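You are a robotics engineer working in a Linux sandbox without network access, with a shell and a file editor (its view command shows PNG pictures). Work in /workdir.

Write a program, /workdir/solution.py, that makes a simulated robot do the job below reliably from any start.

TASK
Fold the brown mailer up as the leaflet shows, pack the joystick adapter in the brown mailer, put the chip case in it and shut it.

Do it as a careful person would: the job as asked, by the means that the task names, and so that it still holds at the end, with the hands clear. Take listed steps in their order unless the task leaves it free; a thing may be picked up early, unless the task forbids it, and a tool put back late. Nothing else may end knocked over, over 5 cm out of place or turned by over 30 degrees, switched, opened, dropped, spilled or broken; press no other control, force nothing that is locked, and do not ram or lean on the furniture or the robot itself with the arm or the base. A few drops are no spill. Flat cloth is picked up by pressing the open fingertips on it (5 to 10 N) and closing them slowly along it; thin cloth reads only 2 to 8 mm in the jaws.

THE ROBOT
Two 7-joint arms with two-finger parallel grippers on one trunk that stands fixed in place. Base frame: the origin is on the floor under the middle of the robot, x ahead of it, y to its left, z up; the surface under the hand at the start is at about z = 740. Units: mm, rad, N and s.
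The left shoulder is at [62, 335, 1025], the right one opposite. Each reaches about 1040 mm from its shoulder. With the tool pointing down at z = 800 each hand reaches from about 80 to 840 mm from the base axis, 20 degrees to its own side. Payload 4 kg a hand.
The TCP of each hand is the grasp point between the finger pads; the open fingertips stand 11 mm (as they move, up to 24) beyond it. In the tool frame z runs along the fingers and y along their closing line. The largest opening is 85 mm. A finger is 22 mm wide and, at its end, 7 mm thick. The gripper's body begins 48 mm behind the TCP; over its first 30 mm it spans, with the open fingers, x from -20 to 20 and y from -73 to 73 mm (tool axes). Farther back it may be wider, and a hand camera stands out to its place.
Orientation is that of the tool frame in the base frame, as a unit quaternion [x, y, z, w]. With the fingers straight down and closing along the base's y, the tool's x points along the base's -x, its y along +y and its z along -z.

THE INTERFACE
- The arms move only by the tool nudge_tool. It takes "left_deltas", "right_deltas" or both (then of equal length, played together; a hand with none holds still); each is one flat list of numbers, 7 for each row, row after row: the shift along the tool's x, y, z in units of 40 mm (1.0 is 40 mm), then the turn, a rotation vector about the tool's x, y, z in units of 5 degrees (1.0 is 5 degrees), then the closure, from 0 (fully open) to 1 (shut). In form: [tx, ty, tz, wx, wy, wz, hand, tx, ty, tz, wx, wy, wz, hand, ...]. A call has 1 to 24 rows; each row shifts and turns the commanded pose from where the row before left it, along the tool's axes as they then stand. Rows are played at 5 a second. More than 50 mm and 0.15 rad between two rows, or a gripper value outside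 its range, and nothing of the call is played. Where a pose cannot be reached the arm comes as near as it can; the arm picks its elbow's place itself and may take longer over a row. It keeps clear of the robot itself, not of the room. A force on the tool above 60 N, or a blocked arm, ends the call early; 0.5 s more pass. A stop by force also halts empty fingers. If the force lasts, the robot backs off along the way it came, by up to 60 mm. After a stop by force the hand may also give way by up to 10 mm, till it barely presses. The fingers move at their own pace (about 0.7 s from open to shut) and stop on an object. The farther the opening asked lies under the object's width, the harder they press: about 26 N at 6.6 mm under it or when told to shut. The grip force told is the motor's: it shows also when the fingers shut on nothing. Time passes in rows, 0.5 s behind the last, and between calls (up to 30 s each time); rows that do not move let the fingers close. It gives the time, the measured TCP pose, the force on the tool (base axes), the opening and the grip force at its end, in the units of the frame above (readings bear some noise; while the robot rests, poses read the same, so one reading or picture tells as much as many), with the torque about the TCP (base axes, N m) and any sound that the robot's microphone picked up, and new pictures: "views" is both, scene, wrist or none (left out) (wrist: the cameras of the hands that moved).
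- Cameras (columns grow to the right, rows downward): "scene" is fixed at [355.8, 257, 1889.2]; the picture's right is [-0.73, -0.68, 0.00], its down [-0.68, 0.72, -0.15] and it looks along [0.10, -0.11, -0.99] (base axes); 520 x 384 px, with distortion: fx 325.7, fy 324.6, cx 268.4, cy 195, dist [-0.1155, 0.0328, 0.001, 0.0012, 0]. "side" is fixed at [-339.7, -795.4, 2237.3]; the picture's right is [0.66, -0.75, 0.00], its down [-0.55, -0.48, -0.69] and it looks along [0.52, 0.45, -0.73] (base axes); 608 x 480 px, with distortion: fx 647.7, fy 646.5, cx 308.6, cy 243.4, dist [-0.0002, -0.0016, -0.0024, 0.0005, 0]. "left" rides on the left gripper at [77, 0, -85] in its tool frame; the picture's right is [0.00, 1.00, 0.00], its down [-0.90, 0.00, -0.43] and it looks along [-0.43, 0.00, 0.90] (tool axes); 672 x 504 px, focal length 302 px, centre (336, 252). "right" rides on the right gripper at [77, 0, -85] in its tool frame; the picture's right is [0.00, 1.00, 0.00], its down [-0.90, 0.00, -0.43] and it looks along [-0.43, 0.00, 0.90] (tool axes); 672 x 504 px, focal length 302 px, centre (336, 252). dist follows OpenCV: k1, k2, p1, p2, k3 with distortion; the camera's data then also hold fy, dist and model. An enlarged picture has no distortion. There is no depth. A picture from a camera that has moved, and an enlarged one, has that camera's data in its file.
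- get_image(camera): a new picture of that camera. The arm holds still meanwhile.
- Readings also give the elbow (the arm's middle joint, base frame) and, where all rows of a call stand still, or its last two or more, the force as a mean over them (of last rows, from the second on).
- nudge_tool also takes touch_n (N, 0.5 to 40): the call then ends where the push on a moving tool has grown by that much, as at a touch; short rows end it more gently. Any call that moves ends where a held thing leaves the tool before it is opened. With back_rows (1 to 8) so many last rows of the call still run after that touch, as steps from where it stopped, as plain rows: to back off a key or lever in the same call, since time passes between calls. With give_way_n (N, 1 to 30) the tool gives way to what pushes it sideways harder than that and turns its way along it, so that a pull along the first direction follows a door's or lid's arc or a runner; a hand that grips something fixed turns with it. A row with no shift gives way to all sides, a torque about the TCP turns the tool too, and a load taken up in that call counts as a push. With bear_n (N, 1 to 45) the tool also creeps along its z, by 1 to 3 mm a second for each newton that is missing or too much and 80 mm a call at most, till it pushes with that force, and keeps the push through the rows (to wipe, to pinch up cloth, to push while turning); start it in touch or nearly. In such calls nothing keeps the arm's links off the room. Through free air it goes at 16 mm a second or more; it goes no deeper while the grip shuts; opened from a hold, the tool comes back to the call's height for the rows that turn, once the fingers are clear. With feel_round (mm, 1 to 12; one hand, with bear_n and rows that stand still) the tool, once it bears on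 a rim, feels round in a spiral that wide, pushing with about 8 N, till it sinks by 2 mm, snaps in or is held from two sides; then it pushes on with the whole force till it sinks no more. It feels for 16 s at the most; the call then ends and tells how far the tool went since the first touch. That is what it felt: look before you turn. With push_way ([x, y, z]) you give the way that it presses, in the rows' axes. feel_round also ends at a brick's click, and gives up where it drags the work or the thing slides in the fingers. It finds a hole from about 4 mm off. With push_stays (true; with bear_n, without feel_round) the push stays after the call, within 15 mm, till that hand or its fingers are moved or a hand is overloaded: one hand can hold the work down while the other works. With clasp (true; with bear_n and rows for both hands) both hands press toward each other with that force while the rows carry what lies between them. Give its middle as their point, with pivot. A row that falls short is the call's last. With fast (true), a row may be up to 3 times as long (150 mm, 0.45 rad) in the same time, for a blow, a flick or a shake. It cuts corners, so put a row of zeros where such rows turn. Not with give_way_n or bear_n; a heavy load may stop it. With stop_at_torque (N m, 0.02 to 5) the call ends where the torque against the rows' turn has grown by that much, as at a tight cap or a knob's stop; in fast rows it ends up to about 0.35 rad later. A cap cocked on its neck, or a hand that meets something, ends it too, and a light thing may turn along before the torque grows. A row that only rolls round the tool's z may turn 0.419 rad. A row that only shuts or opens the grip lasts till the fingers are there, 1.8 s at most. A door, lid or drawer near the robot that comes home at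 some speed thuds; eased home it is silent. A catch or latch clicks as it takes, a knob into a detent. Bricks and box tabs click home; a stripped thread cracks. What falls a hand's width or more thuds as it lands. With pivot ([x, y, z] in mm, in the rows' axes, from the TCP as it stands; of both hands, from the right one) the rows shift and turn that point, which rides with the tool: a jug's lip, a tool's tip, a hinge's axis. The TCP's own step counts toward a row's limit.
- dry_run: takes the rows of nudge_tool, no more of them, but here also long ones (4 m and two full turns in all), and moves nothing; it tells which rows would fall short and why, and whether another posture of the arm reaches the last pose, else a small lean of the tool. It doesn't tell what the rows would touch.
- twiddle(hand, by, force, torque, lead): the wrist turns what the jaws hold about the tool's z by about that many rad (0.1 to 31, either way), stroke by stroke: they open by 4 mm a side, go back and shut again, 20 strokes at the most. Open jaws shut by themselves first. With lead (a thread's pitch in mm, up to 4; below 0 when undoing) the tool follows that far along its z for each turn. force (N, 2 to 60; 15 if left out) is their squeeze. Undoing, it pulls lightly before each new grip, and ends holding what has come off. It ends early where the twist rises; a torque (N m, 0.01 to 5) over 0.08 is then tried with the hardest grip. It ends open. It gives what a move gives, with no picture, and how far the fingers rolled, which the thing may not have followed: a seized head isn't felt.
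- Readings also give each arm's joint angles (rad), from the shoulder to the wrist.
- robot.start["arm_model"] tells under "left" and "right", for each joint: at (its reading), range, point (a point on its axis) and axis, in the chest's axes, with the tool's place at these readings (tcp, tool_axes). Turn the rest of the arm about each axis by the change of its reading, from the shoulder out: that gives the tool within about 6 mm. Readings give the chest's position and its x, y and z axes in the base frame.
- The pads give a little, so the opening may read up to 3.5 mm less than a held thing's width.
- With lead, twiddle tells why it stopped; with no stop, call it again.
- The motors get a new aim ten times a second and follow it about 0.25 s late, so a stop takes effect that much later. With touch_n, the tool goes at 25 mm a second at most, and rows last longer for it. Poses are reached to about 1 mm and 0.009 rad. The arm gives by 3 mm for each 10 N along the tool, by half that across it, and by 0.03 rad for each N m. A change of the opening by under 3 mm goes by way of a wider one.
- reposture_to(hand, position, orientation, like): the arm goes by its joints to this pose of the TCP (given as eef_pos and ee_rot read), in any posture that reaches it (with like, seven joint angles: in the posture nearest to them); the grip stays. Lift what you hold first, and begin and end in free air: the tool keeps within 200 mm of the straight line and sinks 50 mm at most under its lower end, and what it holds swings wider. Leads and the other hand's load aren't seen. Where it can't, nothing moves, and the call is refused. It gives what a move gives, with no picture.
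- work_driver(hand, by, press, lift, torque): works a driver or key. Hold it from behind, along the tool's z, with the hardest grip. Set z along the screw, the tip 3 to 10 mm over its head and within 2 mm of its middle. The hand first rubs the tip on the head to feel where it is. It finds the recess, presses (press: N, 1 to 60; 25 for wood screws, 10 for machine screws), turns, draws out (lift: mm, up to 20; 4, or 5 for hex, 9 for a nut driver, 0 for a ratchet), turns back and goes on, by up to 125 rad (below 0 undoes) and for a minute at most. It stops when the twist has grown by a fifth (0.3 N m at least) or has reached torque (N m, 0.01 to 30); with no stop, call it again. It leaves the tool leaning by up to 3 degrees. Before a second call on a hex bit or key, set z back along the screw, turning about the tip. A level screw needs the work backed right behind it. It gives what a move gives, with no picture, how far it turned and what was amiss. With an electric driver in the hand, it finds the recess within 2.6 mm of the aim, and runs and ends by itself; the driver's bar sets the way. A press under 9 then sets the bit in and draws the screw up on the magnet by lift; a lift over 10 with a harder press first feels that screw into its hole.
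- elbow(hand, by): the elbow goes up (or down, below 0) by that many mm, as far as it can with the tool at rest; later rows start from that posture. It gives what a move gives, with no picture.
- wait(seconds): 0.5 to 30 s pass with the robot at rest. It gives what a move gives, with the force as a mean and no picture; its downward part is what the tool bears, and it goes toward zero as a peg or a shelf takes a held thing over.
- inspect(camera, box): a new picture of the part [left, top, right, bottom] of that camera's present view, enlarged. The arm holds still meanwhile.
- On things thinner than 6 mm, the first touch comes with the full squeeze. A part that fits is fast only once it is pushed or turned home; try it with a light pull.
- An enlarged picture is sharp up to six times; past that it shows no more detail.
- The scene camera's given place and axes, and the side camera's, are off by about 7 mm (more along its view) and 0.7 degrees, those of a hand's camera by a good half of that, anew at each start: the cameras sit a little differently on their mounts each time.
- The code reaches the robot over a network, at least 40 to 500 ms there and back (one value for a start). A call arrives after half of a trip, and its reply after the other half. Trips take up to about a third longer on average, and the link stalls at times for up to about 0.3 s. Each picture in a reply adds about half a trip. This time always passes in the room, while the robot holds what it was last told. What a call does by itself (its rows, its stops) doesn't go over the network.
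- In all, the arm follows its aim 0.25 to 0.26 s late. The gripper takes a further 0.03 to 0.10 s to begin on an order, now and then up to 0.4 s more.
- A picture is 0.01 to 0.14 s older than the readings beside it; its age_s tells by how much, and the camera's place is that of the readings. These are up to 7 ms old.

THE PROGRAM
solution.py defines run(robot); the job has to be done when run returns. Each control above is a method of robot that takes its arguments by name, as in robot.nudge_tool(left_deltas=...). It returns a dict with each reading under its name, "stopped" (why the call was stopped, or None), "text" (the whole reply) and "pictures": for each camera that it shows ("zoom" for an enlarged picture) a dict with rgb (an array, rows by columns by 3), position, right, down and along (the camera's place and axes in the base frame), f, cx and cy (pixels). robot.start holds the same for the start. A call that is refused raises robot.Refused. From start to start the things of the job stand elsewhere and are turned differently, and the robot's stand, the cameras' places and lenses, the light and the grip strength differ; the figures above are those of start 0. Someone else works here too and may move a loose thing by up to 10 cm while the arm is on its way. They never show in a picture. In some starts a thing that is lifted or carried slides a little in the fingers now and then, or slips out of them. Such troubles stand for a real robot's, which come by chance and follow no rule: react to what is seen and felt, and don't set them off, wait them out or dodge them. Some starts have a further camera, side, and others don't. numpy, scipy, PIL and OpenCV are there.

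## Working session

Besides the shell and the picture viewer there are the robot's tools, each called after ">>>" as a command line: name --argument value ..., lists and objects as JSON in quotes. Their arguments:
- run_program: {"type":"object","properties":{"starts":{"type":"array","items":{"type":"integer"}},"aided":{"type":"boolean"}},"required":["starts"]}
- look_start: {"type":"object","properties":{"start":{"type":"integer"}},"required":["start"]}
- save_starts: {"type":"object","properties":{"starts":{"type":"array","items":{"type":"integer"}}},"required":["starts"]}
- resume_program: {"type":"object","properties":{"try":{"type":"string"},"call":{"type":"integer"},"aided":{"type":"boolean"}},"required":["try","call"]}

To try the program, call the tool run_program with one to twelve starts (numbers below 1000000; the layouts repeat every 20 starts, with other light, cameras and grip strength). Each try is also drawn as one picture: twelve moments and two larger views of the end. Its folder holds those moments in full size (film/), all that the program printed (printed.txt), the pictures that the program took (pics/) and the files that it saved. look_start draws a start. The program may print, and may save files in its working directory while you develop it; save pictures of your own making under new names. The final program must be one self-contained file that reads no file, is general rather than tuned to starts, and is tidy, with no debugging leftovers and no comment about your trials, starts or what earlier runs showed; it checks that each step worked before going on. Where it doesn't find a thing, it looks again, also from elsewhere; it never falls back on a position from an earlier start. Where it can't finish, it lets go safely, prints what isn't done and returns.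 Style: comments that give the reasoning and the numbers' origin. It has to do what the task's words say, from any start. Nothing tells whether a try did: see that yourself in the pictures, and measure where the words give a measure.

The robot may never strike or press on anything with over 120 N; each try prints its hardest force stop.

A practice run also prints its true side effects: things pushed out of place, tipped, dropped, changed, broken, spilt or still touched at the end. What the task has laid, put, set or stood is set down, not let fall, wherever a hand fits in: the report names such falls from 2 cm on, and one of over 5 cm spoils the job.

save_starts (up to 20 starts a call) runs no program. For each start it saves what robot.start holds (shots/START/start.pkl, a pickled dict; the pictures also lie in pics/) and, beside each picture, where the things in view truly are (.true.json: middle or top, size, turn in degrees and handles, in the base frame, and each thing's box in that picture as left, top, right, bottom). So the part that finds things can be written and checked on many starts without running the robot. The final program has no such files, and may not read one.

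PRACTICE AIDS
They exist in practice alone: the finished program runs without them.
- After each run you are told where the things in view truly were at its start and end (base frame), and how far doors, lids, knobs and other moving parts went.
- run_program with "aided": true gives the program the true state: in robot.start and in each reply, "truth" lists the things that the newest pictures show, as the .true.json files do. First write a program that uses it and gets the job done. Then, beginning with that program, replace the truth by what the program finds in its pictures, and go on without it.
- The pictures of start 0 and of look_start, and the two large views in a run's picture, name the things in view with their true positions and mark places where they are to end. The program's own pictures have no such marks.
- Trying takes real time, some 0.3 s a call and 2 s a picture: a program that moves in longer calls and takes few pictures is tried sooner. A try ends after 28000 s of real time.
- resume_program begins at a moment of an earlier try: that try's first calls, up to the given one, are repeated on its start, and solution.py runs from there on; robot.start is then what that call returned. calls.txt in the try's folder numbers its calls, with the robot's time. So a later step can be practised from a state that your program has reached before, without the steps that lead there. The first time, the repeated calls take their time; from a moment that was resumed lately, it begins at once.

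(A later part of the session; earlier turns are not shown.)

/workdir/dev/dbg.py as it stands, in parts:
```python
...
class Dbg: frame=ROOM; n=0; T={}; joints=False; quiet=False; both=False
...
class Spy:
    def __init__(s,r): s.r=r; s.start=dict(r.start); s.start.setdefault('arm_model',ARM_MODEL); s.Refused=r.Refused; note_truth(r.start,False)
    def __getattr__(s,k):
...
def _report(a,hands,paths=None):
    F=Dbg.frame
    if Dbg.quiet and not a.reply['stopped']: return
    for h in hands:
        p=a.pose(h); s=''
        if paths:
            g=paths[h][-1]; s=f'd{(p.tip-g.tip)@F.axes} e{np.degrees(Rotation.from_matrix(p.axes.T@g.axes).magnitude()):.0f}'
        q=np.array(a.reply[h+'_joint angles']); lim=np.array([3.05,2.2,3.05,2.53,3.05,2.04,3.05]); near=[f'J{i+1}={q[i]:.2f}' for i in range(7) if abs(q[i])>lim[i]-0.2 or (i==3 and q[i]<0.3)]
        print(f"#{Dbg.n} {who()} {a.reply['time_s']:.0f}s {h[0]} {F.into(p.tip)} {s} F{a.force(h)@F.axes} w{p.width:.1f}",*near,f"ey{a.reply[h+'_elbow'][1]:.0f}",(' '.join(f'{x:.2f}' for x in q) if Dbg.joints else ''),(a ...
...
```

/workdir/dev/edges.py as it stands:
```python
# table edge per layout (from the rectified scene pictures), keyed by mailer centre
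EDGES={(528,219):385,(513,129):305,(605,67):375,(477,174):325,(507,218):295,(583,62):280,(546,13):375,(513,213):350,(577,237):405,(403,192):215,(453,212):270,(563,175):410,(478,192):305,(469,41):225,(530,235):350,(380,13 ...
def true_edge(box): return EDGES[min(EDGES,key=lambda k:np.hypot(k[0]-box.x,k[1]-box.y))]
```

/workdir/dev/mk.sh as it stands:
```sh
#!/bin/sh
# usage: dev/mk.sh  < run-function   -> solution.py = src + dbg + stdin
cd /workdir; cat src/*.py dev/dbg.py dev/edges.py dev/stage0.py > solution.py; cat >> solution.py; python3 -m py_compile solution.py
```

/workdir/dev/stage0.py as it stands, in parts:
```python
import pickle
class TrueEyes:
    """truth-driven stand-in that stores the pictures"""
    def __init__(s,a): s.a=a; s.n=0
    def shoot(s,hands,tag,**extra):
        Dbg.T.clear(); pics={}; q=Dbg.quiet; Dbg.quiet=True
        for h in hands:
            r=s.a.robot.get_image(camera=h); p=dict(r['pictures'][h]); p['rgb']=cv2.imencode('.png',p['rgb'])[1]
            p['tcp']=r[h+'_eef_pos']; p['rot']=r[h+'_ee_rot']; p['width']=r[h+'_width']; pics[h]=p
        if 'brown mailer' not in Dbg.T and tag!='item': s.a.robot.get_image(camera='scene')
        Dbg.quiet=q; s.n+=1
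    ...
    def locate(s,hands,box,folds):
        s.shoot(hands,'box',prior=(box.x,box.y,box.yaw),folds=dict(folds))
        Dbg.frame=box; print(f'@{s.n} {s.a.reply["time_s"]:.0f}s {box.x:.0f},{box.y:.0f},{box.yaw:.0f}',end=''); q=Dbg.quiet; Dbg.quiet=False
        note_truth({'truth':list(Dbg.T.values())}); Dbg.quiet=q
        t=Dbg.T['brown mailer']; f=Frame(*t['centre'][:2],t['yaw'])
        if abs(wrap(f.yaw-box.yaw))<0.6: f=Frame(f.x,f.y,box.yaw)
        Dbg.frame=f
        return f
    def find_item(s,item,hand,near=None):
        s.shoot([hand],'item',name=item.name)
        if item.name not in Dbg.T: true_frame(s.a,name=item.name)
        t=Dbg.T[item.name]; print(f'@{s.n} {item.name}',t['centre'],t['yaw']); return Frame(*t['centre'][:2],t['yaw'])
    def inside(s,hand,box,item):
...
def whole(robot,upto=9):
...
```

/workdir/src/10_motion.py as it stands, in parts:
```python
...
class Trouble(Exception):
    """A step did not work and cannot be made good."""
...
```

>>> run_program --starts '[0,2,5,8,9,11,13,15]' --aided true

```text
start 0: the program crashed; ended at 1 s after 1 calls; force stops 0; side effects: none; picture: runs/045_start0/film.png
truly, at the start (base frame, mm): brown mailer middle [528.0, 219.0, 741.0], turned -35.0 degrees; joystick adapter middle [461.0, 457.0, 748.0], turned 143.0 degrees; brown mailer inside top [531.0, 222.0, 743.0], turned -35.0 degrees; chip case middle [545.0, -115.0, 748.0], turned 120.0 degrees; teal club t-shirt middle [668.0, -507.0, 766.0]; brown mailer left lid wing middle [543.0, 420.0, 741.0], turned to 0.0 degrees (shut 90.0, open 0.0); brown mailer left back ear middle [484.0, 355.0, 741.0], turned to 0.0 degrees (shut 90.0, open 0.0); brown mailer left inner wall middle [372.0, 329.0, 741.0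], turned to 0.0 degrees (shut 90.0, open 0.0); brown mailer left wall top middle [399.0, 310.0, 741.0], turned to 0.0 degrees (shut 90.0, open 0.0); brown mailer left outer wall middle [427.0, 290.0, 741.0], turned to -0.0 degrees (shut 90.0, open 0.0); brown mailer lid middle [628.0, 360.0, 741.0], turned to -0.0 degrees (shut 90.0, open 0.0); brown mailer back wall middle [578.0, 290.0, 741.0], turned to -0.0 degrees (shut 90.0, open 0.0); brown mailer tuck flap middle [675.0, 426.0, 741.0], turned to -0.0 degrees (shut 90.0, open 0.0); brown mailer left front ear middle [385.0, 215.0, 741.0], turned to -0.0 degrees (shut 90.0, open 0.0); brown mailer right lid wing middle [713.0, 300.0, 741.0], turned to 0.0 degrees (shut 90.0, open 0.0); brown mailer front wall middle [478.0, 148.0, 741.0], turned to 0.0 degrees (shut 90.0, open 0.0)
truly, at the end (base frame, mm): brown mailer middle [528.0, 219.0, 741.0], turned -35.0 degrees; joystick adapter middle [461.0, 457.0, 748.0], turned 143.0 degrees; brown mailer inside top [531.0, 222.0, 743.0], turned -35.0 degrees; chip case middle [545.0, -115.0, 748.0], turned 120.0 degrees; teal club t-shirt middle [668.0, -507.0, 766.0]; brown mailer left lid wing middle [543.0, 420.0, 741.0], turned to 0.0 degrees (shut 90.0, open 0.0); brown mailer left back ear middle [484.0, 355.0, 741.0], turned to 0.0 degrees (shut 90.0, open 0.0); brown mailer left inner wall middle [372.0, 329.0, 741.0], turned to 0.0 degrees (shut 90.0, open 0.0); brown mailer left wall top middle [399.0, 310.0, 741.0], turned to 0.0 degrees (shut 90.0, open 0.0); brown mailer left outer wall middle [427.0, 290.0, 741.0], turned to -0.0 degrees (shut 90.0, open 0.0); brown mailer lid middle [628.0, 360.0, 741.0], turned to -0.0 degrees (shut 90.0, open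 0.0); brown mailer back wall middle [578.0, 290.0, 741.0], turned to -0.0 degrees (shut 90.0, open 0.0); brown mailer tuck flap middle [675.0, 426.0, 741.0], turned to -0.0 degrees (shut 90.0, open 0.0); brown mailer left front ear middle [385.0, 215.0, 741.0], turned to -0.0 degrees (shut 90.0, open 0.0); brown mailer right lid wing middle [713.0, 300.0, 741.0], turned to 0.0 degrees (shut 90.0, open 0.0); brown mailer front wall middle [478.0, 148.0, 741.0], turned to 0.0 degrees (shut 90.0, open 0.0)
truly, parts that move: brown mailer left lid wing turns from 90 (shut) to 0 (open) degrees: 0 at the start, 0 to 0 on the way, 0 at the end; brown mailer left back ear turns from 90 (shut) to 0 (open) degrees: 0 at the start, 0 to 0 on the way, 0 at the end; brown mailer left inner wall turns from 90 (shut) to 0 (open) degrees: 0 at the start, 0 to 0 on the way, 0 at the end; brown mailer left wall top turns from 90 (shut) to 0 (open) degrees: 0 at the start, 0 to 0 on the way, 0 at the end; brown mailer left outer wall turns from 90 (shut) to 0 (open) degrees: -0 at the start, -0 to -0 on the way, -0 at the end; brown mailer lid turns from 90 (shut) to 0 (open) degrees: -0 at the start, -0 to -0 on the way, -0 at the end; brown mailer back wall turns from 90 (shut) to 0 (open) degrees: -0 at the start, -0 to -0 on the way, -0 at the end; brown mailer tuck flap turns from 90 (shut) to 0 (open) degrees: -0 at the start, -0 to -0 on the way, -0 at the end
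Traceback (most recent call last):
  File "solution.py", line 982, in run
    whole(robot,1)
    ~~~~~^^^^^^^^^
  File "solution.py", line 970, in whole
    pick(a,e,'right',CHIP_CASE)
    ~~~~^^^^^^^^^^^^^^^^^^^^^^^
  File "solution.py", line 709, in pick
    place = eyes.find_item(item, hand)
  File "solution.py", line 955, in find_item
    s.shoot([hand],'item',name=item.name)
    ~~~~~~~^^^^^^^^^^^^^^^^^^^^^^^^^^^^^^
  File "solution.py", line 942, in shoot
    p['tcp']=r[h+'_eef_pos']; p['rot']=r[h+'_ee_rot']; p['width']=r[h+'_width']; pics[h]=p
             ~^^^^^^^^^^^^^^
KeyError: 'right_eef_pos'

start 2: the program crashed; ended at 0 s after 1 calls; force stops 0; side effects: none; picture: runs/045_start2/film.png
truly, at the start (base frame, mm): brown mailer middle [605.0, 67.0, 741.0], turned 25.0 degrees; joystick adapter middle [501.0, 410.0, 748.0], turned 134.0 degrees; brown mailer inside top [604.0, 71.0, 743.0], turned 25.0 degrees; chip case middle [638.0, -116.0, 748.0], turned -79.0 degrees; brown mailer tuck flap middle [499.0, 298.0, 741.0], turned to -0.0 degrees (shut 90.0, open 0.0); brown mailer lid middle [533.0, 224.0, 741.0], turned to -0.0 degrees (shut 90.0, open 0.0); brown mailer right lid wing middle [628.0, 268.0, 741.0], turned to 0.0 degrees (shut 90.0, open 0.0); brown mailer left inner wall middle [432.0, -13.0, 741.0], turned to 0.0 degrees (shut 90.0, open 0.0); brown mailer left wall top middle [462.0, 1.0, 741.0], turned to 0.0 degrees (shut 90.0, open 0.0); brown mailer left front ear middle [537.0, -59.0, 741.0], turned to -0.0 degrees (shut 90.0, open 0.0); brown mailer left outer wall middle [493.0, 15.0, 741.0], turned to -0.0 degrees (shut 90.0, open 0.0); brown mailer left lid wing middle [438.0, 181.0, 741.0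], turned to 0.0 degrees (shut 90.0, open 0.0); brown mailer left back ear middle [465.0, 97.0, 741.0], turned to 0.0 degrees (shut 90.0, open 0.0); brown mailer back wall middle [569.0, 146.0, 741.0], turned to -0.0 degrees (shut 90.0, open 0.0); brown mailer right back ear middle [674.0, 193.0, 741.0], turned to 0.0 degrees (shut 90.0, open 0.0); brown mailer front wall middle [642.0, -12.0, 741.0], turned to 0.0 degrees (shut 90.0, open 0.0)
truly, at the end (base frame, mm): brown mailer middle [605.0, 67.0, 741.0], turned 25.0 degrees; joystick adapter middle [501.0, 410.0, 748.0], turned 134.0 degrees; brown mailer inside top [604.0, 71.0, 743.0], turned 25.0 degrees; chip case middle [638.0, -116.0, 748.0], turned -79.0 degrees; brown mailer tuck flap middle [499.0, 298.0, 741.0], turned to -0.0 degrees (shut 90.0, open 0.0); brown mailer lid middle [533.0, 224.0, 741.0], turned to -0.0 degrees (shut 90.0, open 0.0); brown mailer right lid wing middle [628.0, 268.0, 741.0], turned to 0.0 degrees (shut 90.0, open 0.0); brown mailer left inner wall middle [432.0, -13.0, 741.0], turned to 0.0 degrees (shut 90.0, open 0.0); brown mailer left wall top middle [462.0, 1.0, 741.0], turned to 0.0 degrees (shut 90.0, open 0.0); brown mailer left front ear middle [537.0, -59.0, 741.0], turned to -0.0 degrees (shut 90.0, open 0.0); brown mailer left outer wall middle [493.0, 15.0, 741.0], turned to -0.0 degrees (shut 90.0, open 0.0); brown mailer left lid wing middle [438.0, 181.0, 741.0], turned to 0.0 degrees (shut 90.0, open 0.0); brown mailer left back ear middle [465.0, 97.0, 741.0], turned to 0.0 degrees (shut 90.0, open 0.0); brown mailer back wall middle [569.0, 146.0, 741.0], turned to -0.0 degrees (shut 90.0, open 0.0); brown mailer right back ear middle [674.0, 193.0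, 741.0], turned to 0.0 degrees (shut 90.0, open 0.0); brown mailer front wall middle [642.0, -12.0, 741.0], turned to 0.0 degrees (shut 90.0, open 0.0)
truly, parts that move: brown mailer tuck flap turns from 90 (shut) to 0 (open) degrees: -0 at the start, -0 to -0 on the way, -0 at the end; brown mailer lid turns from 90 (shut) to 0 (open) degrees: -0 at the start, -0 to -0 on the way, -0 at the end; brown mailer right lid wing turns from 90 (shut) to 0 (open) degrees: 0 at the start, 0 to 0 on the way, 0 at the end; brown mailer left inner wall turns from 90 (shut) to 0 (open) degrees: 0 at the start, 0 to 0 on the way, 0 at the end; brown mailer left wall top turns from 90 (shut) to 0 (open) degrees: 0 at the start, 0 to 0 on the way, 0 at the end; brown mailer left front ear turns from 90 (shut) to 0 (open) degrees: -0 at the start, -0 to -0 on the way, -0 at the end; brown mailer left outer wall turns from 90 (shut) to 0 (open) degrees: -0 at the start, -0 to -0 on the way, -0 at the end; brown mailer left lid wing turns from 90 (shut) to 0 (open) degrees: 0 at the start, 0 to 0 on the way, 0 at the end
Traceback (most recent call last):
  File "solution.py", line 982, in run
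    whole(robot,1)
    ~~~~~^^^^^^^^^
  File "solution.py", line 970, in whole
    pick(a,e,'right',CHIP_CASE)
    ~~~~^^^^^^^^^^^^^^^^^^^^^^^
  File "solution.py", line 709, in pick
    place = eyes.find_item(item, hand)
  File "solution.py", line 955, in find_item
    s.shoot([hand],'item',name=item.name)
    ~~~~~~~^^^^^^^^^^^^^^^^^^^^^^^^^^^^^^
  File "solution.py", line 942, in shoot
    p['tcp']=r[h+'_eef_pos']; p['rot']=r[h+'_ee_rot']; p['width']=r[h+'_width']; pics[h]=p
             ~^^^^^^^^^^^^^^
KeyError: 'right_eef_pos'

start 5: the program crashed; ended at 1 s after 1 calls; force stops 0; side effects: none; picture: runs/045_start5/film.png
truly, at the start (base frame, mm): brown mailer middle [583.0, 62.0, 741.0], turned 132.0 degrees; joystick adapter middle [564.0, 288.0, 748.0], turned 157.0 degrees; brown mailer inside top [580.0, 59.0, 743.0], turned 132.0 degrees; chip case middle [329.0, -197.0, 748.0], turned 6.0 degrees; brown mailer left lid wing middle [523.0, -131.0, 741.0], turned to 0.0 degrees (shut 90.0, open 0.0); brown mailer right inner wall middle [456.0, 205.0, 741.0], turned to 0.0 degrees (shut 90.0, open 0.0); brown mailer left back ear middle [596.0, -81.0, 741.0], turned to 0.0 degrees (shut 90.0, open 0.0); brown mailer right wall top middle [478.0, 180.0, 741.0], turned to 0.0 degrees (shut 90.0, open 0.0); brown mailer lid middle [454.0, -53.0, 741.0], turned to -0.0 degrees (shut 90.0, open 0.0); brown mailer tuck flap middle [393.0, -107.0, 741.0], turned to -0.0 degrees (shut 90.0, open 0.0); brown mailer right outer wall middle [501.0, 155.0, 741.0], turned to -0.0 degrees (shut 90.0, open 0.0); brown mailer right front ear middle [571.0, 205.0, 741.0], turned to -0.0 degrees (shut 90.0, open 0.0); brown mailer back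 wall middle [518.0, 4.0, 741.0], turned to -0.0 degrees (shut 90.0, open 0.0); brown mailer right back ear middle [443.0, 91.0, 741.0], turned to 0.0 degrees (shut 90.0, open 0.0); brown mailer left outer wall middle [666.0, -31.0, 741.0], turned to -0.0 degrees (shut 90.0, open 0.0); brown mailer left wall top middle [688.0, -56.0, 741.0], turned to 0.0 degrees (shut 90.0, open 0.0)
truly, at the end (base frame, mm): brown mailer middle [583.0, 62.0, 741.0], turned 132.0 degrees; joystick adapter middle [564.0, 288.0, 748.0], turned 157.0 degrees; brown mailer inside top [580.0, 59.0, 743.0], turned 132.0 degrees; chip case middle [329.0, -197.0, 748.0], turned 6.0 degrees; brown mailer left lid wing middle [523.0, -131.0, 741.0], turned to 0.0 degrees (shut 90.0, open 0.0); brown mailer right inner wall middle [456.0, 205.0, 741.0], turned to 0.0 degrees (shut 90.0, open 0.0); brown mailer left back ear middle [596.0, -81.0, 741.0], turned to 0.0 degrees (shut 90.0, open 0.0); brown mailer right wall top middle [478.0, 180.0, 741.0], turned to 0.0 degrees (shut 90.0, open 0.0); brown mailer lid middle [454.0, -53.0, 741.0], turned to -0.0 degrees (shut 90.0, open 0.0); brown mailer tuck flap middle [393.0, -107.0, 741.0], turned to -0.0 degrees (shut 90.0, open 0.0); brown mailer right outer wall middle [501.0, 155.0, 741.0], turned to -0.0 degrees (shut 90.0, open 0.0); brown mailer right front ear middle [571.0, 205.0, 741.0], turned to -0.0 degrees (shut 90.0, open 0.0); brown mailer back wall middle [518.0, 4.0, 741.0], turned to -0.0 degrees (shut 90.0, open 0.0); brown mailer right back ear middle [443.0, 91.0, 741.0], turned to 0.0 degrees (shut 90.0, open 0.0); brown mailer left outer wall middle [666.0, -31.0, 741.0], turned to -0.0 degrees (shut 90.0, open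 0.0); brown mailer left wall top middle [688.0, -56.0, 741.0], turned to 0.0 degrees (shut 90.0, open 0.0)
truly, parts that move: brown mailer left lid wing turns from 90 (shut) to 0 (open) degrees: 0 at the start, 0 to 0 on the way, 0 at the end; brown mailer right inner wall turns from 90 (shut) to 0 (open) degrees: 0 at the start, 0 to 0 on the way, 0 at the end; brown mailer left back ear turns from 90 (shut) to 0 (open) degrees: 0 at the start, 0 to 0 on the way, 0 at the end; brown mailer right wall top turns from 90 (shut) to 0 (open) degrees: 0 at the start, 0 to 0 on the way, 0 at the end; brown mailer lid turns from 90 (shut) to 0 (open) degrees: -0 at the start, -0 to -0 on the way, -0 at the end; brown mailer tuck flap turns from 90 (shut) to 0 (open) degrees: -0 at the start, -0 to -0 on the way, -0 at the end; brown mailer right outer wall turns from 90 (shut) to 0 (open) degrees: -0 at the start, -0 to -0 on the way, -0 at the end; brown mailer right front ear turns from 90 (shut) to 0 (open) degrees: -0 at the start, -0 to -0 on the way, -0 at the end
Traceback (most recent call last):
  File "solution.py", line 982, in run
    whole(robot,1)
    ~~~~~^^^^^^^^^
  File "solution.py", line 970, in whole
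    pick(a,e,'right',CHIP_CASE)
    ~~~~^^^^^^^^^^^^^^^^^^^^^^^
  File "solution.py", line 709, in pick
    place = eyes.find_item(item, hand)
  File "solution.py", line 955, in find_item
    s.shoot([hand],'item',name=item.name)
    ~~~~~~~^^^^^^^^^^^^^^^^^^^^^^^^^^^^^^
  File "solution.py", line 942, in shoot
    p['tcp']=r[h+'_eef_pos']; p['rot']=r[h+'_ee_rot']; p['width']=r[h+'_width']; pics[h]=p
             ~^^^^^^^^^^^^^^
KeyError: 'right_eef_pos'

start 8: the program crashed; ended at 0 s after 1 calls; force stops 0; side effects: none; picture: runs/045_start8/film.png
truly, at the start (base frame, mm): brown mailer middle [577.0, 237.0, 741.0], turned -97.0 degrees; joystick adapter middle [716.0, 511.0, 748.0], turned -14.0 degrees; brown mailer inside top [581.0, 236.0, 743.0], turned -97.0 degrees; chip case middle [595.0, -46.0, 748.0], turned -153.0 degrees; teal club t-shirt middle [718.0, -457.0, 766.0]; brown mailer left inner wall middle [601.0, 426.0, 741.0], turned to 0.0 degrees (shut 90.0, open 0.0); brown mailer left front ear middle [507.0, 361.0, 741.0], turned to -0.0 degrees (shut 90.0, open 0.0); brown mailer left wall top middle [597.0, 393.0, 741.0], turned to 0.0 degrees (shut 90.0, open 0.0); brown mailer left outer wall middle [593.0, 360.0, 741.0], turned to -0.0 degrees (shut 90.0, open 0.0); folded club t-shirt middle [627.0, -813.0, 771.0], turned -89.0 degrees; folded club t-shirt middle [636.0, -808.0, 750.0], turned -91.0 degrees; brown mailer left back ear middle [677.0, 340.0, 741.0], turned to 0.0 degrees (shut 90.0, open 0.0); brown mailer front wall middle [491.0, 247.0, 741.0], turned to 0.0 degrees (shut 90.0, open 0.0)
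truly, at the end (base frame, mm): brown mailer middle [577.0, 237.0, 741.0], turned -97.0 degrees; joystick adapter middle [716.0, 511.0, 748.0], turned -14.0 degrees; brown mailer inside top [581.0, 236.0, 743.0], turned -97.0 degrees; chip case middle [595.0, -46.0, 748.0], turned -153.0 degrees; teal club t-shirt middle [718.0, -457.0, 766.0]; brown mailer left inner wall middle [601.0, 426.0, 741.0], turned to 0.0 degrees (shut 90.0, open 0.0); brown mailer left front ear middle [507.0, 361.0, 741.0], turned to -0.0 degrees (shut 90.0, open 0.0); brown mailer left wall top middle [597.0, 393.0, 741.0], turned to 0.0 degrees (shut 90.0, open 0.0); brown mailer left outer wall middle [593.0, 360.0, 741.0], turned to -0.0 degrees (shut 90.0, open 0.0); folded club t-shirt middle [627.0, -813.0, 771.0], turned -89.0 degrees; folded club t-shirt middle [636.0, -808.0, 750.0], turned -91.0 degrees; brown mailer left back ear middle [677.0, 340.0, 741.0], turned to 0.0 degrees (shut 90.0, open 0.0); brown mailer front wall middle [491.0, 247.0, 741.0], turned to 0.0 degrees (shut 90.0, open 0.0)
truly, parts that move: brown mailer left inner wall turns from 90 (shut) to 0 (open) degrees: 0 at the start, 0 to 0 on the way, 0 at the end; brown mailer left front ear turns from 90 (shut) to 0 (open) degrees: -0 at the start, -0 to -0 on the way, -0 at the end; brown mailer left wall top turns from 90 (shut) to 0 (open) degrees: 0 at the start, 0 to 0 on the way, 0 at the end; brown mailer left outer wall turns from 90 (shut) to 0 (open) degrees: -0 at the start, -0 to -0 on the way, -0 at the end; brown mailer left back ear turns from 90 (shut) to 0 (open) degrees: 0 at the start, 0 to 0 on the way, 0 at the end; brown mailer front wall turns from 90 (shut) to 0 (open) degrees: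 0 at the start, 0 to 0 on the way, 0 at the end
Traceback (most recent call last):
  File "solution.py", line 982, in run
    whole(robot,1)
    ~~~~~^^^^^^^^^
  File "solution.py", line 970, in whole
    pick(a,e,'right',CHIP_CASE)
    ~~~~^^^^^^^^^^^^^^^^^^^^^^^
  File "solution.py", line 709, in pick
    place = eyes.find_item(item, hand)
  File "solution.py", line 955, in find_item
    s.shoot([hand],'item',name=item.name)
    ~~~~~~~^^^^^^^^^^^^^^^^^^^^^^^^^^^^^^
  File "solution.py", line 942, in shoot
    p['tcp']=r[h+'_eef_pos']; p['rot']=r[h+'_ee_rot']; p['width']=r[h+'_width']; pics[h]=p
             ~^^^^^^^^^^^^^^
KeyError: 'right_eef_pos'

start 9: the program crashed; ended at 1 s after 1 calls; force stops 0; side effects: none; picture: runs/045_start9/film.png
truly, at the start (base frame, mm): brown mailer middle [403.0, 192.0, 741.0], turned 175.0 degrees; joystick adapter middle [339.0, 412.0, 748.0], turned -120.0 degrees; brown mailer inside top [403.0, 188.0, 743.0], turned 175.0 degrees; chip case middle [411.0, -147.0, 748.0], turned 82.0 degrees; brown mailer right front ear middle [295.0, 287.0, 741.0], turned to -0.0 degrees (shut 90.0, open 0.0); brown mailer front wall middle [410.0, 279.0, 741.0], turned to 0.0 degrees (shut 90.0, open 0.0); brown mailer lid middle [389.0, 20.0, 741.0], turned to -0.0 degrees (shut 90.0, open 0.0); brown mailer back wall middle [396.0, 105.0, 741.0], turned to -0.0 degrees (shut 90.0, open 0.0); brown mailer right lid wing middle [285.0, 28.0, 741.0], turned to 0.0 degrees (shut 90.0, open 0.0); brown mailer tuck flap middle [383.0, -61.0, 741.0], turned to -0.0 degrees (shut 90.0, open 0.0); brown mailer right outer wall middle [279.0, 202.0, 741.0], turned to -0.0 degrees (shut 90.0, open 0.0); brown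 mailer right back ear middle [282.0, 116.0, 741.0], turned to 0.0 degrees (shut 90.0, open 0.0); brown mailer left lid wing middle [493.0, 11.0, 741.0], turned to 0.0 degrees (shut 90.0, open 0.0); brown mailer left front ear middle [524.0, 268.0, 741.0], turned to -0.0 degrees (shut 90.0, open 0.0); brown mailer right wall top middle [246.0, 205.0, 741.0], turned to -0.0 degrees (shut 90.0, open 0.0); brown mailer left back ear middle [511.0, 98.0, 741.0], turned to 0.0 degrees (shut 90.0, open 0.0)
truly, at the end (base frame, mm): brown mailer middle [403.0, 192.0, 741.0], turned 175.0 degrees; joystick adapter middle [339.0, 412.0, 748.0], turned -120.0 degrees; brown mailer inside top [403.0, 188.0, 743.0], turned 175.0 degrees; chip case middle [411.0, -147.0, 748.0], turned 82.0 degrees; brown mailer right front ear middle [295.0, 287.0, 741.0], turned to -0.0 degrees (shut 90.0, open 0.0); brown mailer front wall middle [410.0, 279.0, 741.0], turned to 0.0 degrees (shut 90.0, open 0.0); brown mailer lid middle [389.0, 20.0, 741.0], turned to -0.0 degrees (shut 90.0, open 0.0); brown mailer back wall middle [396.0, 105.0, 741.0], turned to -0.0 degrees (shut 90.0, open 0.0); brown mailer right lid wing middle [285.0, 28.0, 741.0], turned to 0.0 degrees (shut 90.0, open 0.0); brown mailer tuck flap middle [383.0, -61.0, 741.0], turned to -0.0 degrees (shut 90.0, open 0.0); brown mailer right outer wall middle [279.0, 202.0, 741.0], turned to -0.0 degrees (shut 90.0, open 0.0); brown mailer right back ear middle [282.0, 116.0, 741.0], turned to 0.0 degrees (shut 90.0, open 0.0); brown mailer left lid wing middle [493.0, 11.0, 741.0], turned to 0.0 degrees (shut 90.0, open 0.0); brown mailer left front ear middle [524.0, 268.0, 741.0], turned to -0.0 degrees (shut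 90.0, open 0.0); brown mailer right wall top middle [246.0, 205.0, 741.0], turned to -0.0 degrees (shut 90.0, open 0.0); brown mailer left back ear middle [511.0, 98.0, 741.0], turned to 0.0 degrees (shut 90.0, open 0.0)
truly, parts that move: brown mailer right front ear turns from 90 (shut) to 0 (open) degrees: -0 at the start, -0 to -0 on the way, -0 at the end; brown mailer front wall turns from 90 (shut) to 0 (open) degrees: 0 at the start, 0 to 0 on the way, 0 at the end; brown mailer lid turns from 90 (shut) to 0 (open) degrees: -0 at the start, -0 to -0 on the way, -0 at the end; brown mailer back wall turns from 90 (shut) to 0 (open) degrees: -0 at the start, -0 to -0 on the way, -0 at the end; brown mailer right lid wing turns from 90 (shut) to 0 (open) degrees: 0 at the start, 0 to 0 on the way, 0 at the end; brown mailer tuck flap turns from 90 (shut) to 0 (open) degrees: -0 at the start, -0 to -0 on the way, -0 at the end; brown mailer right outer wall turns from 90 (shut) to 0 (open) degrees: -0 at the start, -0 to -0 on the way, -0 at the end; brown mailer right back ear turns from 90 (shut) to 0 (open) degrees: 0 at the start, 0 to 0 on the way, 0 at the end
Traceback (most recent call last):
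  File "solution.py", line 982, in run
    whole(robot,1)
    ~~~~~^^^^^^^^^
  File "solution.py", line 970, in whole
    pick(a,e,'right',CHIP_CASE)
    ~~~~^^^^^^^^^^^^^^^^^^^^^^^
  File "solution.py", line 709, in pick
    place = eyes.find_item(item, hand)
  File "solution.py", line 955, in find_item
    s.shoot([hand],'item',name=item.name)
    ~~~~~~~^^^^^^^^^^^^^^^^^^^^^^^^^^^^^^
  File "solution.py", line 942, in shoot
    p['tcp']=r[h+'_eef_pos']; p['rot']=r[h+'_ee_rot']; p['width']=r[h+'_width']; pics[h]=p
             ~^^^^^^^^^^^^^^
KeyError: 'right_eef_pos'

start 11: the program crashed; ended at 0 s after 1 calls; force stops 0; side effects: none; picture: runs/045_start11/film.png
truly, at the start (base frame, mm): brown mailer middle [563.0, 175.0, 741.0], turned -88.0 degrees; joystick adapter middle [785.0, 424.0, 748.0], turned 94.0 degrees; brown mailer inside top [567.0, 175.0, 743.0], turned -88.0 degrees; chip case middle [609.0, -160.0, 748.0], turned -170.0 degrees; brown mailer left inner wall middle [557.0, 366.0, 741.0], turned to 0.0 degrees (shut 90.0, open 0.0); brown mailer left wall top middle [558.0, 333.0, 741.0], turned to 0.0 degrees (shut 90.0, open 0.0); brown mailer left front ear middle [474.0, 287.0, 741.0], turned to -0.0 degrees (shut 90.0, open 0.0); brown mailer left outer wall middle [559.0, 299.0, 741.0], turned to -0.0 degrees (shut 90.0, open 0.0); teal club t-shirt middle [718.0, -557.0, 766.0]; brown mailer left back ear middle [645.0, 292.0, 741.0], turned to 0.0 degrees (shut 90.0, open 0.0); brown mailer front wall middle [476.0, 173.0, 741.0], turned to 0.0 degrees (shut 90.0, open 0.0); brown mailer left lid wing middle [733.0, 284.0, 741.0], turned to 0.0 degrees (shut 90.0, open 0.0); brown mailer back wall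 middle [650.0, 178.0, 741.0], turned to -0.0 degrees (shut 90.0, open 0.0)
truly, at the end (base frame, mm): brown mailer middle [563.0, 175.0, 741.0], turned -88.0 degrees; joystick adapter middle [785.0, 424.0, 748.0], turned 94.0 degrees; brown mailer inside top [567.0, 175.0, 743.0], turned -88.0 degrees; chip case middle [609.0, -160.0, 748.0], turned -170.0 degrees; brown mailer left inner wall middle [557.0, 366.0, 741.0], turned to 0.0 degrees (shut 90.0, open 0.0); brown mailer left wall top middle [558.0, 333.0, 741.0], turned to 0.0 degrees (shut 90.0, open 0.0); brown mailer left front ear middle [474.0, 287.0, 741.0], turned to -0.0 degrees (shut 90.0, open 0.0); brown mailer left outer wall middle [559.0, 299.0, 741.0], turned to -0.0 degrees (shut 90.0, open 0.0); teal club t-shirt middle [718.0, -557.0, 766.0]; brown mailer left back ear middle [645.0, 292.0, 741.0], turned to 0.0 degrees (shut 90.0, open 0.0); brown mailer front wall middle [476.0, 173.0, 741.0], turned to 0.0 degrees (shut 90.0, open 0.0); brown mailer left lid wing middle [733.0, 284.0, 741.0], turned to 0.0 degrees (shut 90.0, open 0.0); brown mailer back wall middle [650.0, 178.0, 741.0], turned to -0.0 degrees (shut 90.0, open 0.0)
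truly, parts that move: brown mailer left inner wall turns from 90 (shut) to 0 (open) degrees: 0 at the start, 0 to 0 on the way, 0 at the end; brown mailer left wall top turns from 90 (shut) to 0 (open) degrees: 0 at the start, 0 to 0 on the way, 0 at the end; brown mailer left front ear turns from 90 (shut) to 0 (open) degrees: -0 at the start, -0 to -0 on the way, -0 at the end; brown mailer left outer wall turns from 90 (shut) to 0 (open) degrees: -0 at the start, -0 to -0 on the way, -0 at the end; brown mailer left back ear turns from 90 (shut) to 0 (open) degrees: 0 at the start, 0 to 0 on the way, 0 at the end; brown mailer front wall turns from 90 (shut) to 0 (open) degrees: 0 at the start, 0 to 0 on the way, 0 at the end; brown mailer left lid wing turns from 90 (shut) to 0 (open) degrees: 0 at the start, 0 to 0 on the way, 0 at the end; brown mailer back wall turns from 90 (shut) to 0 (open) degrees: -0 at the start, -0 to -0 on the way, -0 at the end
Traceback (most recent call last):
  File "solution.py", line 982, in run
    whole(robot,1)
    ~~~~~^^^^^^^^^
  File "solution.py", line 970, in whole
    pick(a,e,'right',CHIP_CASE)
    ~~~~^^^^^^^^^^^^^^^^^^^^^^^
  File "solution.py", line 709, in pick
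    place = eyes.find_item(item, hand)
  File "solution.py", line 955, in find_item
    s.shoot([hand],'item',name=item.name)
    ~~~~~~~^^^^^^^^^^^^^^^^^^^^^^^^^^^^^^
  File "solution.py", line 942, in shoot
    p['tcp']=r[h+'_eef_pos']; p['rot']=r[h+'_ee_rot']; p['width']=r[h+'_width']; pics[h]=p
             ~^^^^^^^^^^^^^^
KeyError: 'right_eef_pos'

start 13: the program crashed; ended at 0 s after 1 calls; force stops 0; side effects: none; picture: runs/045_start13/film.png
truly, at the start (base frame, mm): brown mailer middle [469.0, 41.0, 741.0], turned 33.0 degrees; joystick adapter middle [519.0, 412.0, 748.0], turned 4.0 degrees; brown mailer inside top [466.0, 45.0, 743.0], turned 33.0 degrees; chip case middle [474.0, -206.0, 748.0], turned -108.0 degrees; brown mailer left front ear middle [419.0, -93.0, 741.0], turned to -0.0 degrees (shut 90.0, open 0.0); brown mailer front wall middle [516.0, -31.0, 741.0], turned to 0.0 degrees (shut 90.0, open 0.0); brown mailer right lid wing middle [461.0, 243.0, 741.0], turned to 0.0 degrees (shut 90.0, open 0.0); brown mailer right back ear middle [518.0, 176.0, 741.0], turned to 0.0 degrees (shut 90.0, open 0.0); brown mailer lid middle [374.0, 186.0, 741.0], turned to -0.0 degrees (shut 90.0, open 0.0); brown mailer left outer wall middle [365.0, -27.0, 741.0], turned to -0.0 degrees (shut 90.0, open 0.0); brown mailer tuck flap middle [329.0, 254.0, 741.0], turned to -0.0 degrees (shut 90.0, open 0.0); brown mailer right front ear middle [612.0, 33.0, 741.0], turned to -0.0 degrees (shut 90.0, open 0.0); brown mailer left wall top middle [337.0, -45.0, 741.0], turned to 0.0 degrees (shut 90.0, open 0.0); brown mailer back wall middle [421.0, 114.0, 741.0], turned to -0.0 degrees (shut 90.0, open 0.0); brown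 mailer left inner wall middle [309.0, -63.0, 741.0], turned to 0.0 degrees (shut 90.0, open 0.0); brown mailer right wall top middle [601.0, 128.0, 741.0], turned to 0.0 degrees (shut 90.0, open 0.0)
truly, at the end (base frame, mm): brown mailer middle [469.0, 41.0, 741.0], turned 33.0 degrees; joystick adapter middle [519.0, 412.0, 748.0], turned 4.0 degrees; brown mailer inside top [466.0, 45.0, 743.0], turned 33.0 degrees; chip case middle [474.0, -206.0, 748.0], turned -108.0 degrees; brown mailer left front ear middle [419.0, -93.0, 741.0], turned to -0.0 degrees (shut 90.0, open 0.0); brown mailer front wall middle [516.0, -31.0, 741.0], turned to 0.0 degrees (shut 90.0, open 0.0); brown mailer right lid wing middle [461.0, 243.0, 741.0], turned to 0.0 degrees (shut 90.0, open 0.0); brown mailer right back ear middle [518.0, 176.0, 741.0], turned to 0.0 degrees (shut 90.0, open 0.0); brown mailer lid middle [374.0, 186.0, 741.0], turned to -0.0 degrees (shut 90.0, open 0.0); brown mailer left outer wall middle [365.0, -27.0, 741.0], turned to -0.0 degrees (shut 90.0, open 0.0); brown mailer tuck flap middle [329.0, 254.0, 741.0], turned to -0.0 degrees (shut 90.0, open 0.0); brown mailer right front ear middle [612.0, 33.0, 741.0], turned to -0.0 degrees (shut 90.0, open 0.0); brown mailer left wall top middle [337.0, -45.0, 741.0], turned to 0.0 degrees (shut 90.0, open 0.0); brown mailer back wall middle [421.0, 114.0, 741.0], turned to -0.0 degrees (shut 90.0, open 0.0); brown mailer left inner wall middle [309.0, -63.0, 741.0], turned to 0.0 degrees (shut 90.0, open 0.0); brown mailer right wall top middle [601.0, 128.0, 741.0], turned to 0.0 degrees (shut 90.0, open 0.0)
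truly, parts that move: brown mailer left front ear turns from 90 (shut) to 0 (open) degrees: -0 at the start, -0 to -0 on the way, -0 at the end; brown mailer front wall turns from 90 (shut) to 0 (open) degrees: 0 at the start, 0 to 0 on the way, 0 at the end; brown mailer right lid wing turns from 90 (shut) to 0 (open) degrees: 0 at the start, 0 to 0 on the way, 0 at the end; brown mailer right back ear turns from 90 (shut) to 0 (open) degrees: 0 at the start, 0 to 0 on the way, 0 at the end; brown mailer lid turns from 90 (shut) to 0 (open) degrees: -0 at the start, -0 to -0 on the way, -0 at the end; brown mailer left outer wall turns from 90 (shut) to 0 (open) degrees: -0 at the start, -0 to -0 on the way, -0 at the end; brown mailer tuck flap turns from 90 (shut) to 0 (open) degrees: -0 at the start, -0 to -0 on the way, -0 at the end; brown mailer right front ear turns from 90 (shut) to 0 (open) degrees: -0 at the start, -0 to -0 on the way, -0 at the end
Traceback (most recent call last):
  File "solution.py", line 982, in run
    whole(robot,1)
    ~~~~~^^^^^^^^^
  File "solution.py", line 970, in whole
    pick(a,e,'right',CHIP_CASE)
    ~~~~^^^^^^^^^^^^^^^^^^^^^^^
  File "solution.py", line 709, in pick
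    place = eyes.find_item(item, hand)
  File "solution.py", line 955, in find_item
    s.shoot([hand],'item',name=item.name)
    ~~~~~~~^^^^^^^^^^^^^^^^^^^^^^^^^^^^^^
  File "solution.py", line 942, in shoot
    p['tcp']=r[h+'_eef_pos']; p['rot']=r[h+'_ee_rot']; p['width']=r[h+'_width']; pics[h]=p
             ~^^^^^^^^^^^^^^
KeyError: 'right_eef_pos'

start 15: the program crashed; ended at 1 s after 1 calls; force stops 0; side effects: none; picture: runs/045_start15/film.png
truly, at the start (base frame, mm): brown mailer middle [380.0, 136.0, 741.0], turned -113.0 degrees; joystick adapter middle [553.0, 405.0, 748.0], turned 142.0 degrees; brown mailer inside top [383.0, 135.0, 743.0], turned -113.0 degrees; chip case middle [325.0, -147.0, 748.0], turned 144.0 degrees; brown mailer right lid wing middle [497.0, -28.0, 741.0], turned to 0.0 degrees (shut 90.0, open 0.0); brown mailer right back ear middle [412.0, -3.0, 741.0], turned to 0.0 degrees (shut 90.0, open 0.0); brown mailer lid middle [538.0, 68.0, 741.0], turned to -0.0 degrees (shut 90.0, open 0.0); brown mailer back wall middle [459.0, 102.0, 741.0], turned to -0.0 degrees (shut 90.0, open 0.0); brown mailer right outer wall middle [330.0, 23.0, 741.0], turned to -0.0 degrees (shut 90.0, open 0.0); brown mailer left inner wall middle [456.0, 312.0, 741.0], turned to 0.0 degrees (shut 90.0, open 0.0); brown mailer right wall top middle [317.0, -8.0, 741.0], turned to 0.0 degrees (shut 90.0, open 0.0); brown mailer right inner wall middle [303.0, -39.0, 741.0], turned to 0.0 degrees (shut 90.0, open 0.0); brown mailer left wall top middle [443.0, 281.0, 741.0], turned to 0.0 degrees (shut 90.0, open 0.0); brown mailer tuck flap middle [613.0, 35.0, 741.0], turned to -0.0 degrees (shut 90.0, open 0.0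); brown mailer left outer wall middle [429.0, 250.0, 741.0], turned to -0.0 degrees (shut 90.0, open 0.0); brown mailer left back ear middle [504.0, 208.0, 741.0], turned to 0.0 degrees (shut 90.0, open 0.0)
truly, at the end (base frame, mm): brown mailer middle [380.0, 136.0, 741.0], turned -113.0 degrees; joystick adapter middle [553.0, 405.0, 748.0], turned 142.0 degrees; brown mailer inside top [383.0, 135.0, 743.0], turned -113.0 degrees; chip case middle [325.0, -147.0, 748.0], turned 144.0 degrees; brown mailer right lid wing middle [497.0, -28.0, 741.0], turned to 0.0 degrees (shut 90.0, open 0.0); brown mailer right back ear middle [412.0, -3.0, 741.0], turned to 0.0 degrees (shut 90.0, open 0.0); brown mailer lid middle [538.0, 68.0, 741.0], turned to -0.0 degrees (shut 90.0, open 0.0); brown mailer back wall middle [459.0, 102.0, 741.0], turned to -0.0 degrees (shut 90.0, open 0.0); brown mailer right outer wall middle [330.0, 23.0, 741.0], turned to -0.0 degrees (shut 90.0, open 0.0); brown mailer left inner wall middle [456.0, 312.0, 741.0], turned to 0.0 degrees (shut 90.0, open 0.0); brown mailer right wall top middle [317.0, -8.0, 741.0], turned to 0.0 degrees (shut 90.0, open 0.0); brown mailer right inner wall middle [303.0, -39.0, 741.0], turned to 0.0 degrees (shut 90.0, open 0.0); brown mailer left wall top middle [443.0, 281.0, 741.0], turned to 0.0 degrees (shut 90.0, open 0.0); brown mailer tuck flap middle [613.0, 35.0, 741.0], turned to -0.0 degrees (shut 90.0, open 0.0); brown mailer left outer wall middle [429.0, 250.0, 741.0], turned to -0.0 degrees (shut 90.0, open 0.0); brown mailer left back ear middle [504.0, 208.0, 741.0], turned to 0.0 degrees (shut 90.0, open 0.0)
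truly, parts that move: brown mailer right lid wing turns from 90 (shut) to 0 (open) degrees: 0 at the start, 0 to 0 on the way, 0 at the end; brown mailer right back ear turns from 90 (shut) to 0 (open) degrees: 0 at the start, 0 to 0 on the way, 0 at the end; brown mailer lid turns from 90 (shut) to 0 (open) degrees: -0 at the start, -0 to -0 on the way, -0 at the end; brown mailer back wall turns from 90 (shut) to 0 (open) degrees: -0 at the start, -0 to -0 on the way, -0 at the end; brown mailer right outer wall turns from 90 (shut) to 0 (open) degrees: -0 at the start, -0 to -0 on the way, -0 at the end; brown mailer left inner wall turns from 90 (shut) to 0 (open) degrees: 0 at the start, 0 to 0 on the way, 0 at the end; brown mailer right wall top turns from 90 (shut) to 0 (open) degrees: 0 at the start, 0 to 0 on the way, 0 at the end; brown mailer right inner wall turns from 90 (shut) to 0 (open) degrees: 0 at the start, 0 to 0 on the way, 0 at the end
Traceback (most recent call last):
  File "solution.py", line 982, in run
    whole(robot,1)
    ~~~~~^^^^^^^^^
  File "solution.py", line 970, in whole
    pick(a,e,'right',CHIP_CASE)
    ~~~~^^^^^^^^^^^^^^^^^^^^^^^
  File "solution.py", line 709, in pick
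    place = eyes.find_item(item, hand)
  File "solution.py", line 955, in find_item
    s.shoot([hand],'item',name=item.name)
    ~~~~~~~^^^^^^^^^^^^^^^^^^^^^^^^^^^^^^
  File "solution.py", line 942, in shoot
    p['tcp']=r[h+'_eef_pos']; p['rot']=r[h+'_ee_rot']; p['width']=r[h+'_width']; pics[h]=p
             ~^^^^^^^^^^^^^^
KeyError: 'right_eef_pos'
```

```bash
cd /workdir
sed -i "s/p\['tcp'\]=r\[h+'_eef_pos'\]; p\['rot'\]=r\[h+'_ee_rot'\]; p\['width'\]=r\[h+'_width'\]/k=s.a.reply; p['tcp']=k[h+'_eef_pos']; p['rot']=k[h+'_ee_rot']; p['width']=k[h+'_width']/" dev/stage0.py
cat >> dev/dbg.py <<'E'
_log=open('log.txt','w',buffering=1); say=print
def print(*a,**k): say(*a,**k,file=_log)
E
cat > dev/smoke.py <<'E'
# kinematic fake robot: catches crashes and over-long rows
import sys,os,pickle,json,glob,numpy as np,runpy
from scipy.spatial.transform import Rotation as R
n=int(sys.argv[1]) if len(sys.argv)>1 else 0
S=pickle.load(open(f'/workdir/shots/{n}/start.pkl','rb'))
T={t['name']:t for f in glob.glob(f'/workdir/shots/{n}/pics/*.true.json') for t in json.load(open(f))['things']}
os.makedirs('/workdir/tmp/smoke',exist_ok=True); os.chdir('/workdir/tmp/smoke')
G={}; exec(compile(open('/workdir/solution.py').read(),'solution.py','exec'),G)
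class Fake:
    Refused=KeyError
    def __init__(s): s.start=dict(S,truth=list(T.values())); s.r={k:v for k,v in s.start.items() if k not in('pictures','arm_model')}; s.r['stopped']=None; s.calls=0
    def nudge_tool(s,**kw):
        s.calls+=1; L=[len(kw[k]) for k in kw if k.endswith('deltas')]; assert len(set(L))==1 and 7<=L[0]<=168,L
        for h in('left','right'):
            if h+'_deltas' not in kw: continue
            p=np.array(s.r[h+'_eef_pos'],float); A=R.from_quat(s.r[h+'_ee_rot'])
            for row in np.reshape(kw[h+'_deltas'],(-1,7)):
                assert np.linalg.norm(row[:3])*40<=50 and np.radians(np.linalg.norm(row[3:6])*5)<=0.15 and 0<=row[6]<=1,row
                p=p+A.apply(row[:3]*40); A=A*R.from_rotvec(np.radians(row[3:6]*5)); w=85*(1-row[6])
                q=list(s.r[h+'_joint angles']); q[6]+=np.radians(row[5]*5)*(-1 if h=='right' else 1); s.r[h+'_joint angles']=q
            f=sys._getframe(); names=[]
            while f: names.append(f.f_code.co_name); f=f.f_back
            if w<1: w=40 if 'pick' in names else w
            s.r[h+'_eef_pos']=p.tolist(); s.r[h+'_ee_rot']=A.as_quat().tolist(); s.r[h+'_width']=w
        s.r['time_s']+=L[0]/35+0.8; s.r['heard']='click, click'
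        return dict(s.r)
    def wait(s,seconds): s.r['time_s']+=seconds; return dict(s.r)
    def reposture_to(s,**kw): return dict(s.r)
    def get_image(s,camera): return dict(pictures={camera:S['pictures'].get(camera,S['pictures']['scene'])},truth=list(T.values()),text='',stopped=None)
if 'TrueEyes' in G:
    old=G['TrueEyes'].locate
    def locate(s,hands,box,folds,*a,**k): T['brown mailer'].update(centre=[box.x,box.y,741],yaw=box.yaw); return old(s,hands,box,folds,*a,**k)
    G['TrueEyes'].locate=locate
f=Fake(); G['run'](f); print('ok',f.calls,'calls',round(f.r['time_s']),'s')
E
sh dev/mk.sh <<'E'
def run(robot):
    whole(robot)
E
python3 dev/smoke.py 0; python3 dev/smoke.py 5; rm -rf runs/045*; rm tmp/smoke/*.pkl; wc tmp/smoke/log.txt
```

```text
ok 162 calls 477 s
ok 157 calls 462 s
  200  3435 18105 tmp/smoke/log.txt
```

```bash
cd /workdir && python3 - <<'E'
p='dev/stage0.py'; s=open(p).read()
s=s.replace("""        Dbg.frame=f
        return f
""","""        Dbg.frame=f
        for k,v in folds.items():
            t=Dbg.T.get(true_name(k))
            if t and abs(t['now']-v)>25 and not Dbg.fake: raise Trouble(f'{k} is at {t["now"]}')
        return f
""")
s='''Dbg.fake=False
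def true_name(k):
    if isinstance(k,str): return 'brown mailer '+{'back':'back wall','front':'front wall','lid':'lid','tuck':'tuck flap'}[k]
    return 'brown mailer '+('right ' if k[1]>0 else 'left ')+({'outer':'outer wall','top':'wall top','inner':'inner wall','wing':'lid wing'}.get(k[0]) or ('back ear' if k[2]>0 else 'front ear'))
'''+s
open(p,'w').write(s)
p='dev/smoke.py'; s=open(p).read()
s=s.replace("if 'TrueEyes' in G:","if 'TrueEyes' in G:\n    G['Dbg'].fake=True")
open(p,'w').write(s)
E
sh dev/mk.sh <<'E'
def run(robot):
    try: whole(robot)
    except Trouble as t: say(t)
E
python3 dev/smoke.py 0
```

```text
ok 162 calls 477 s
```

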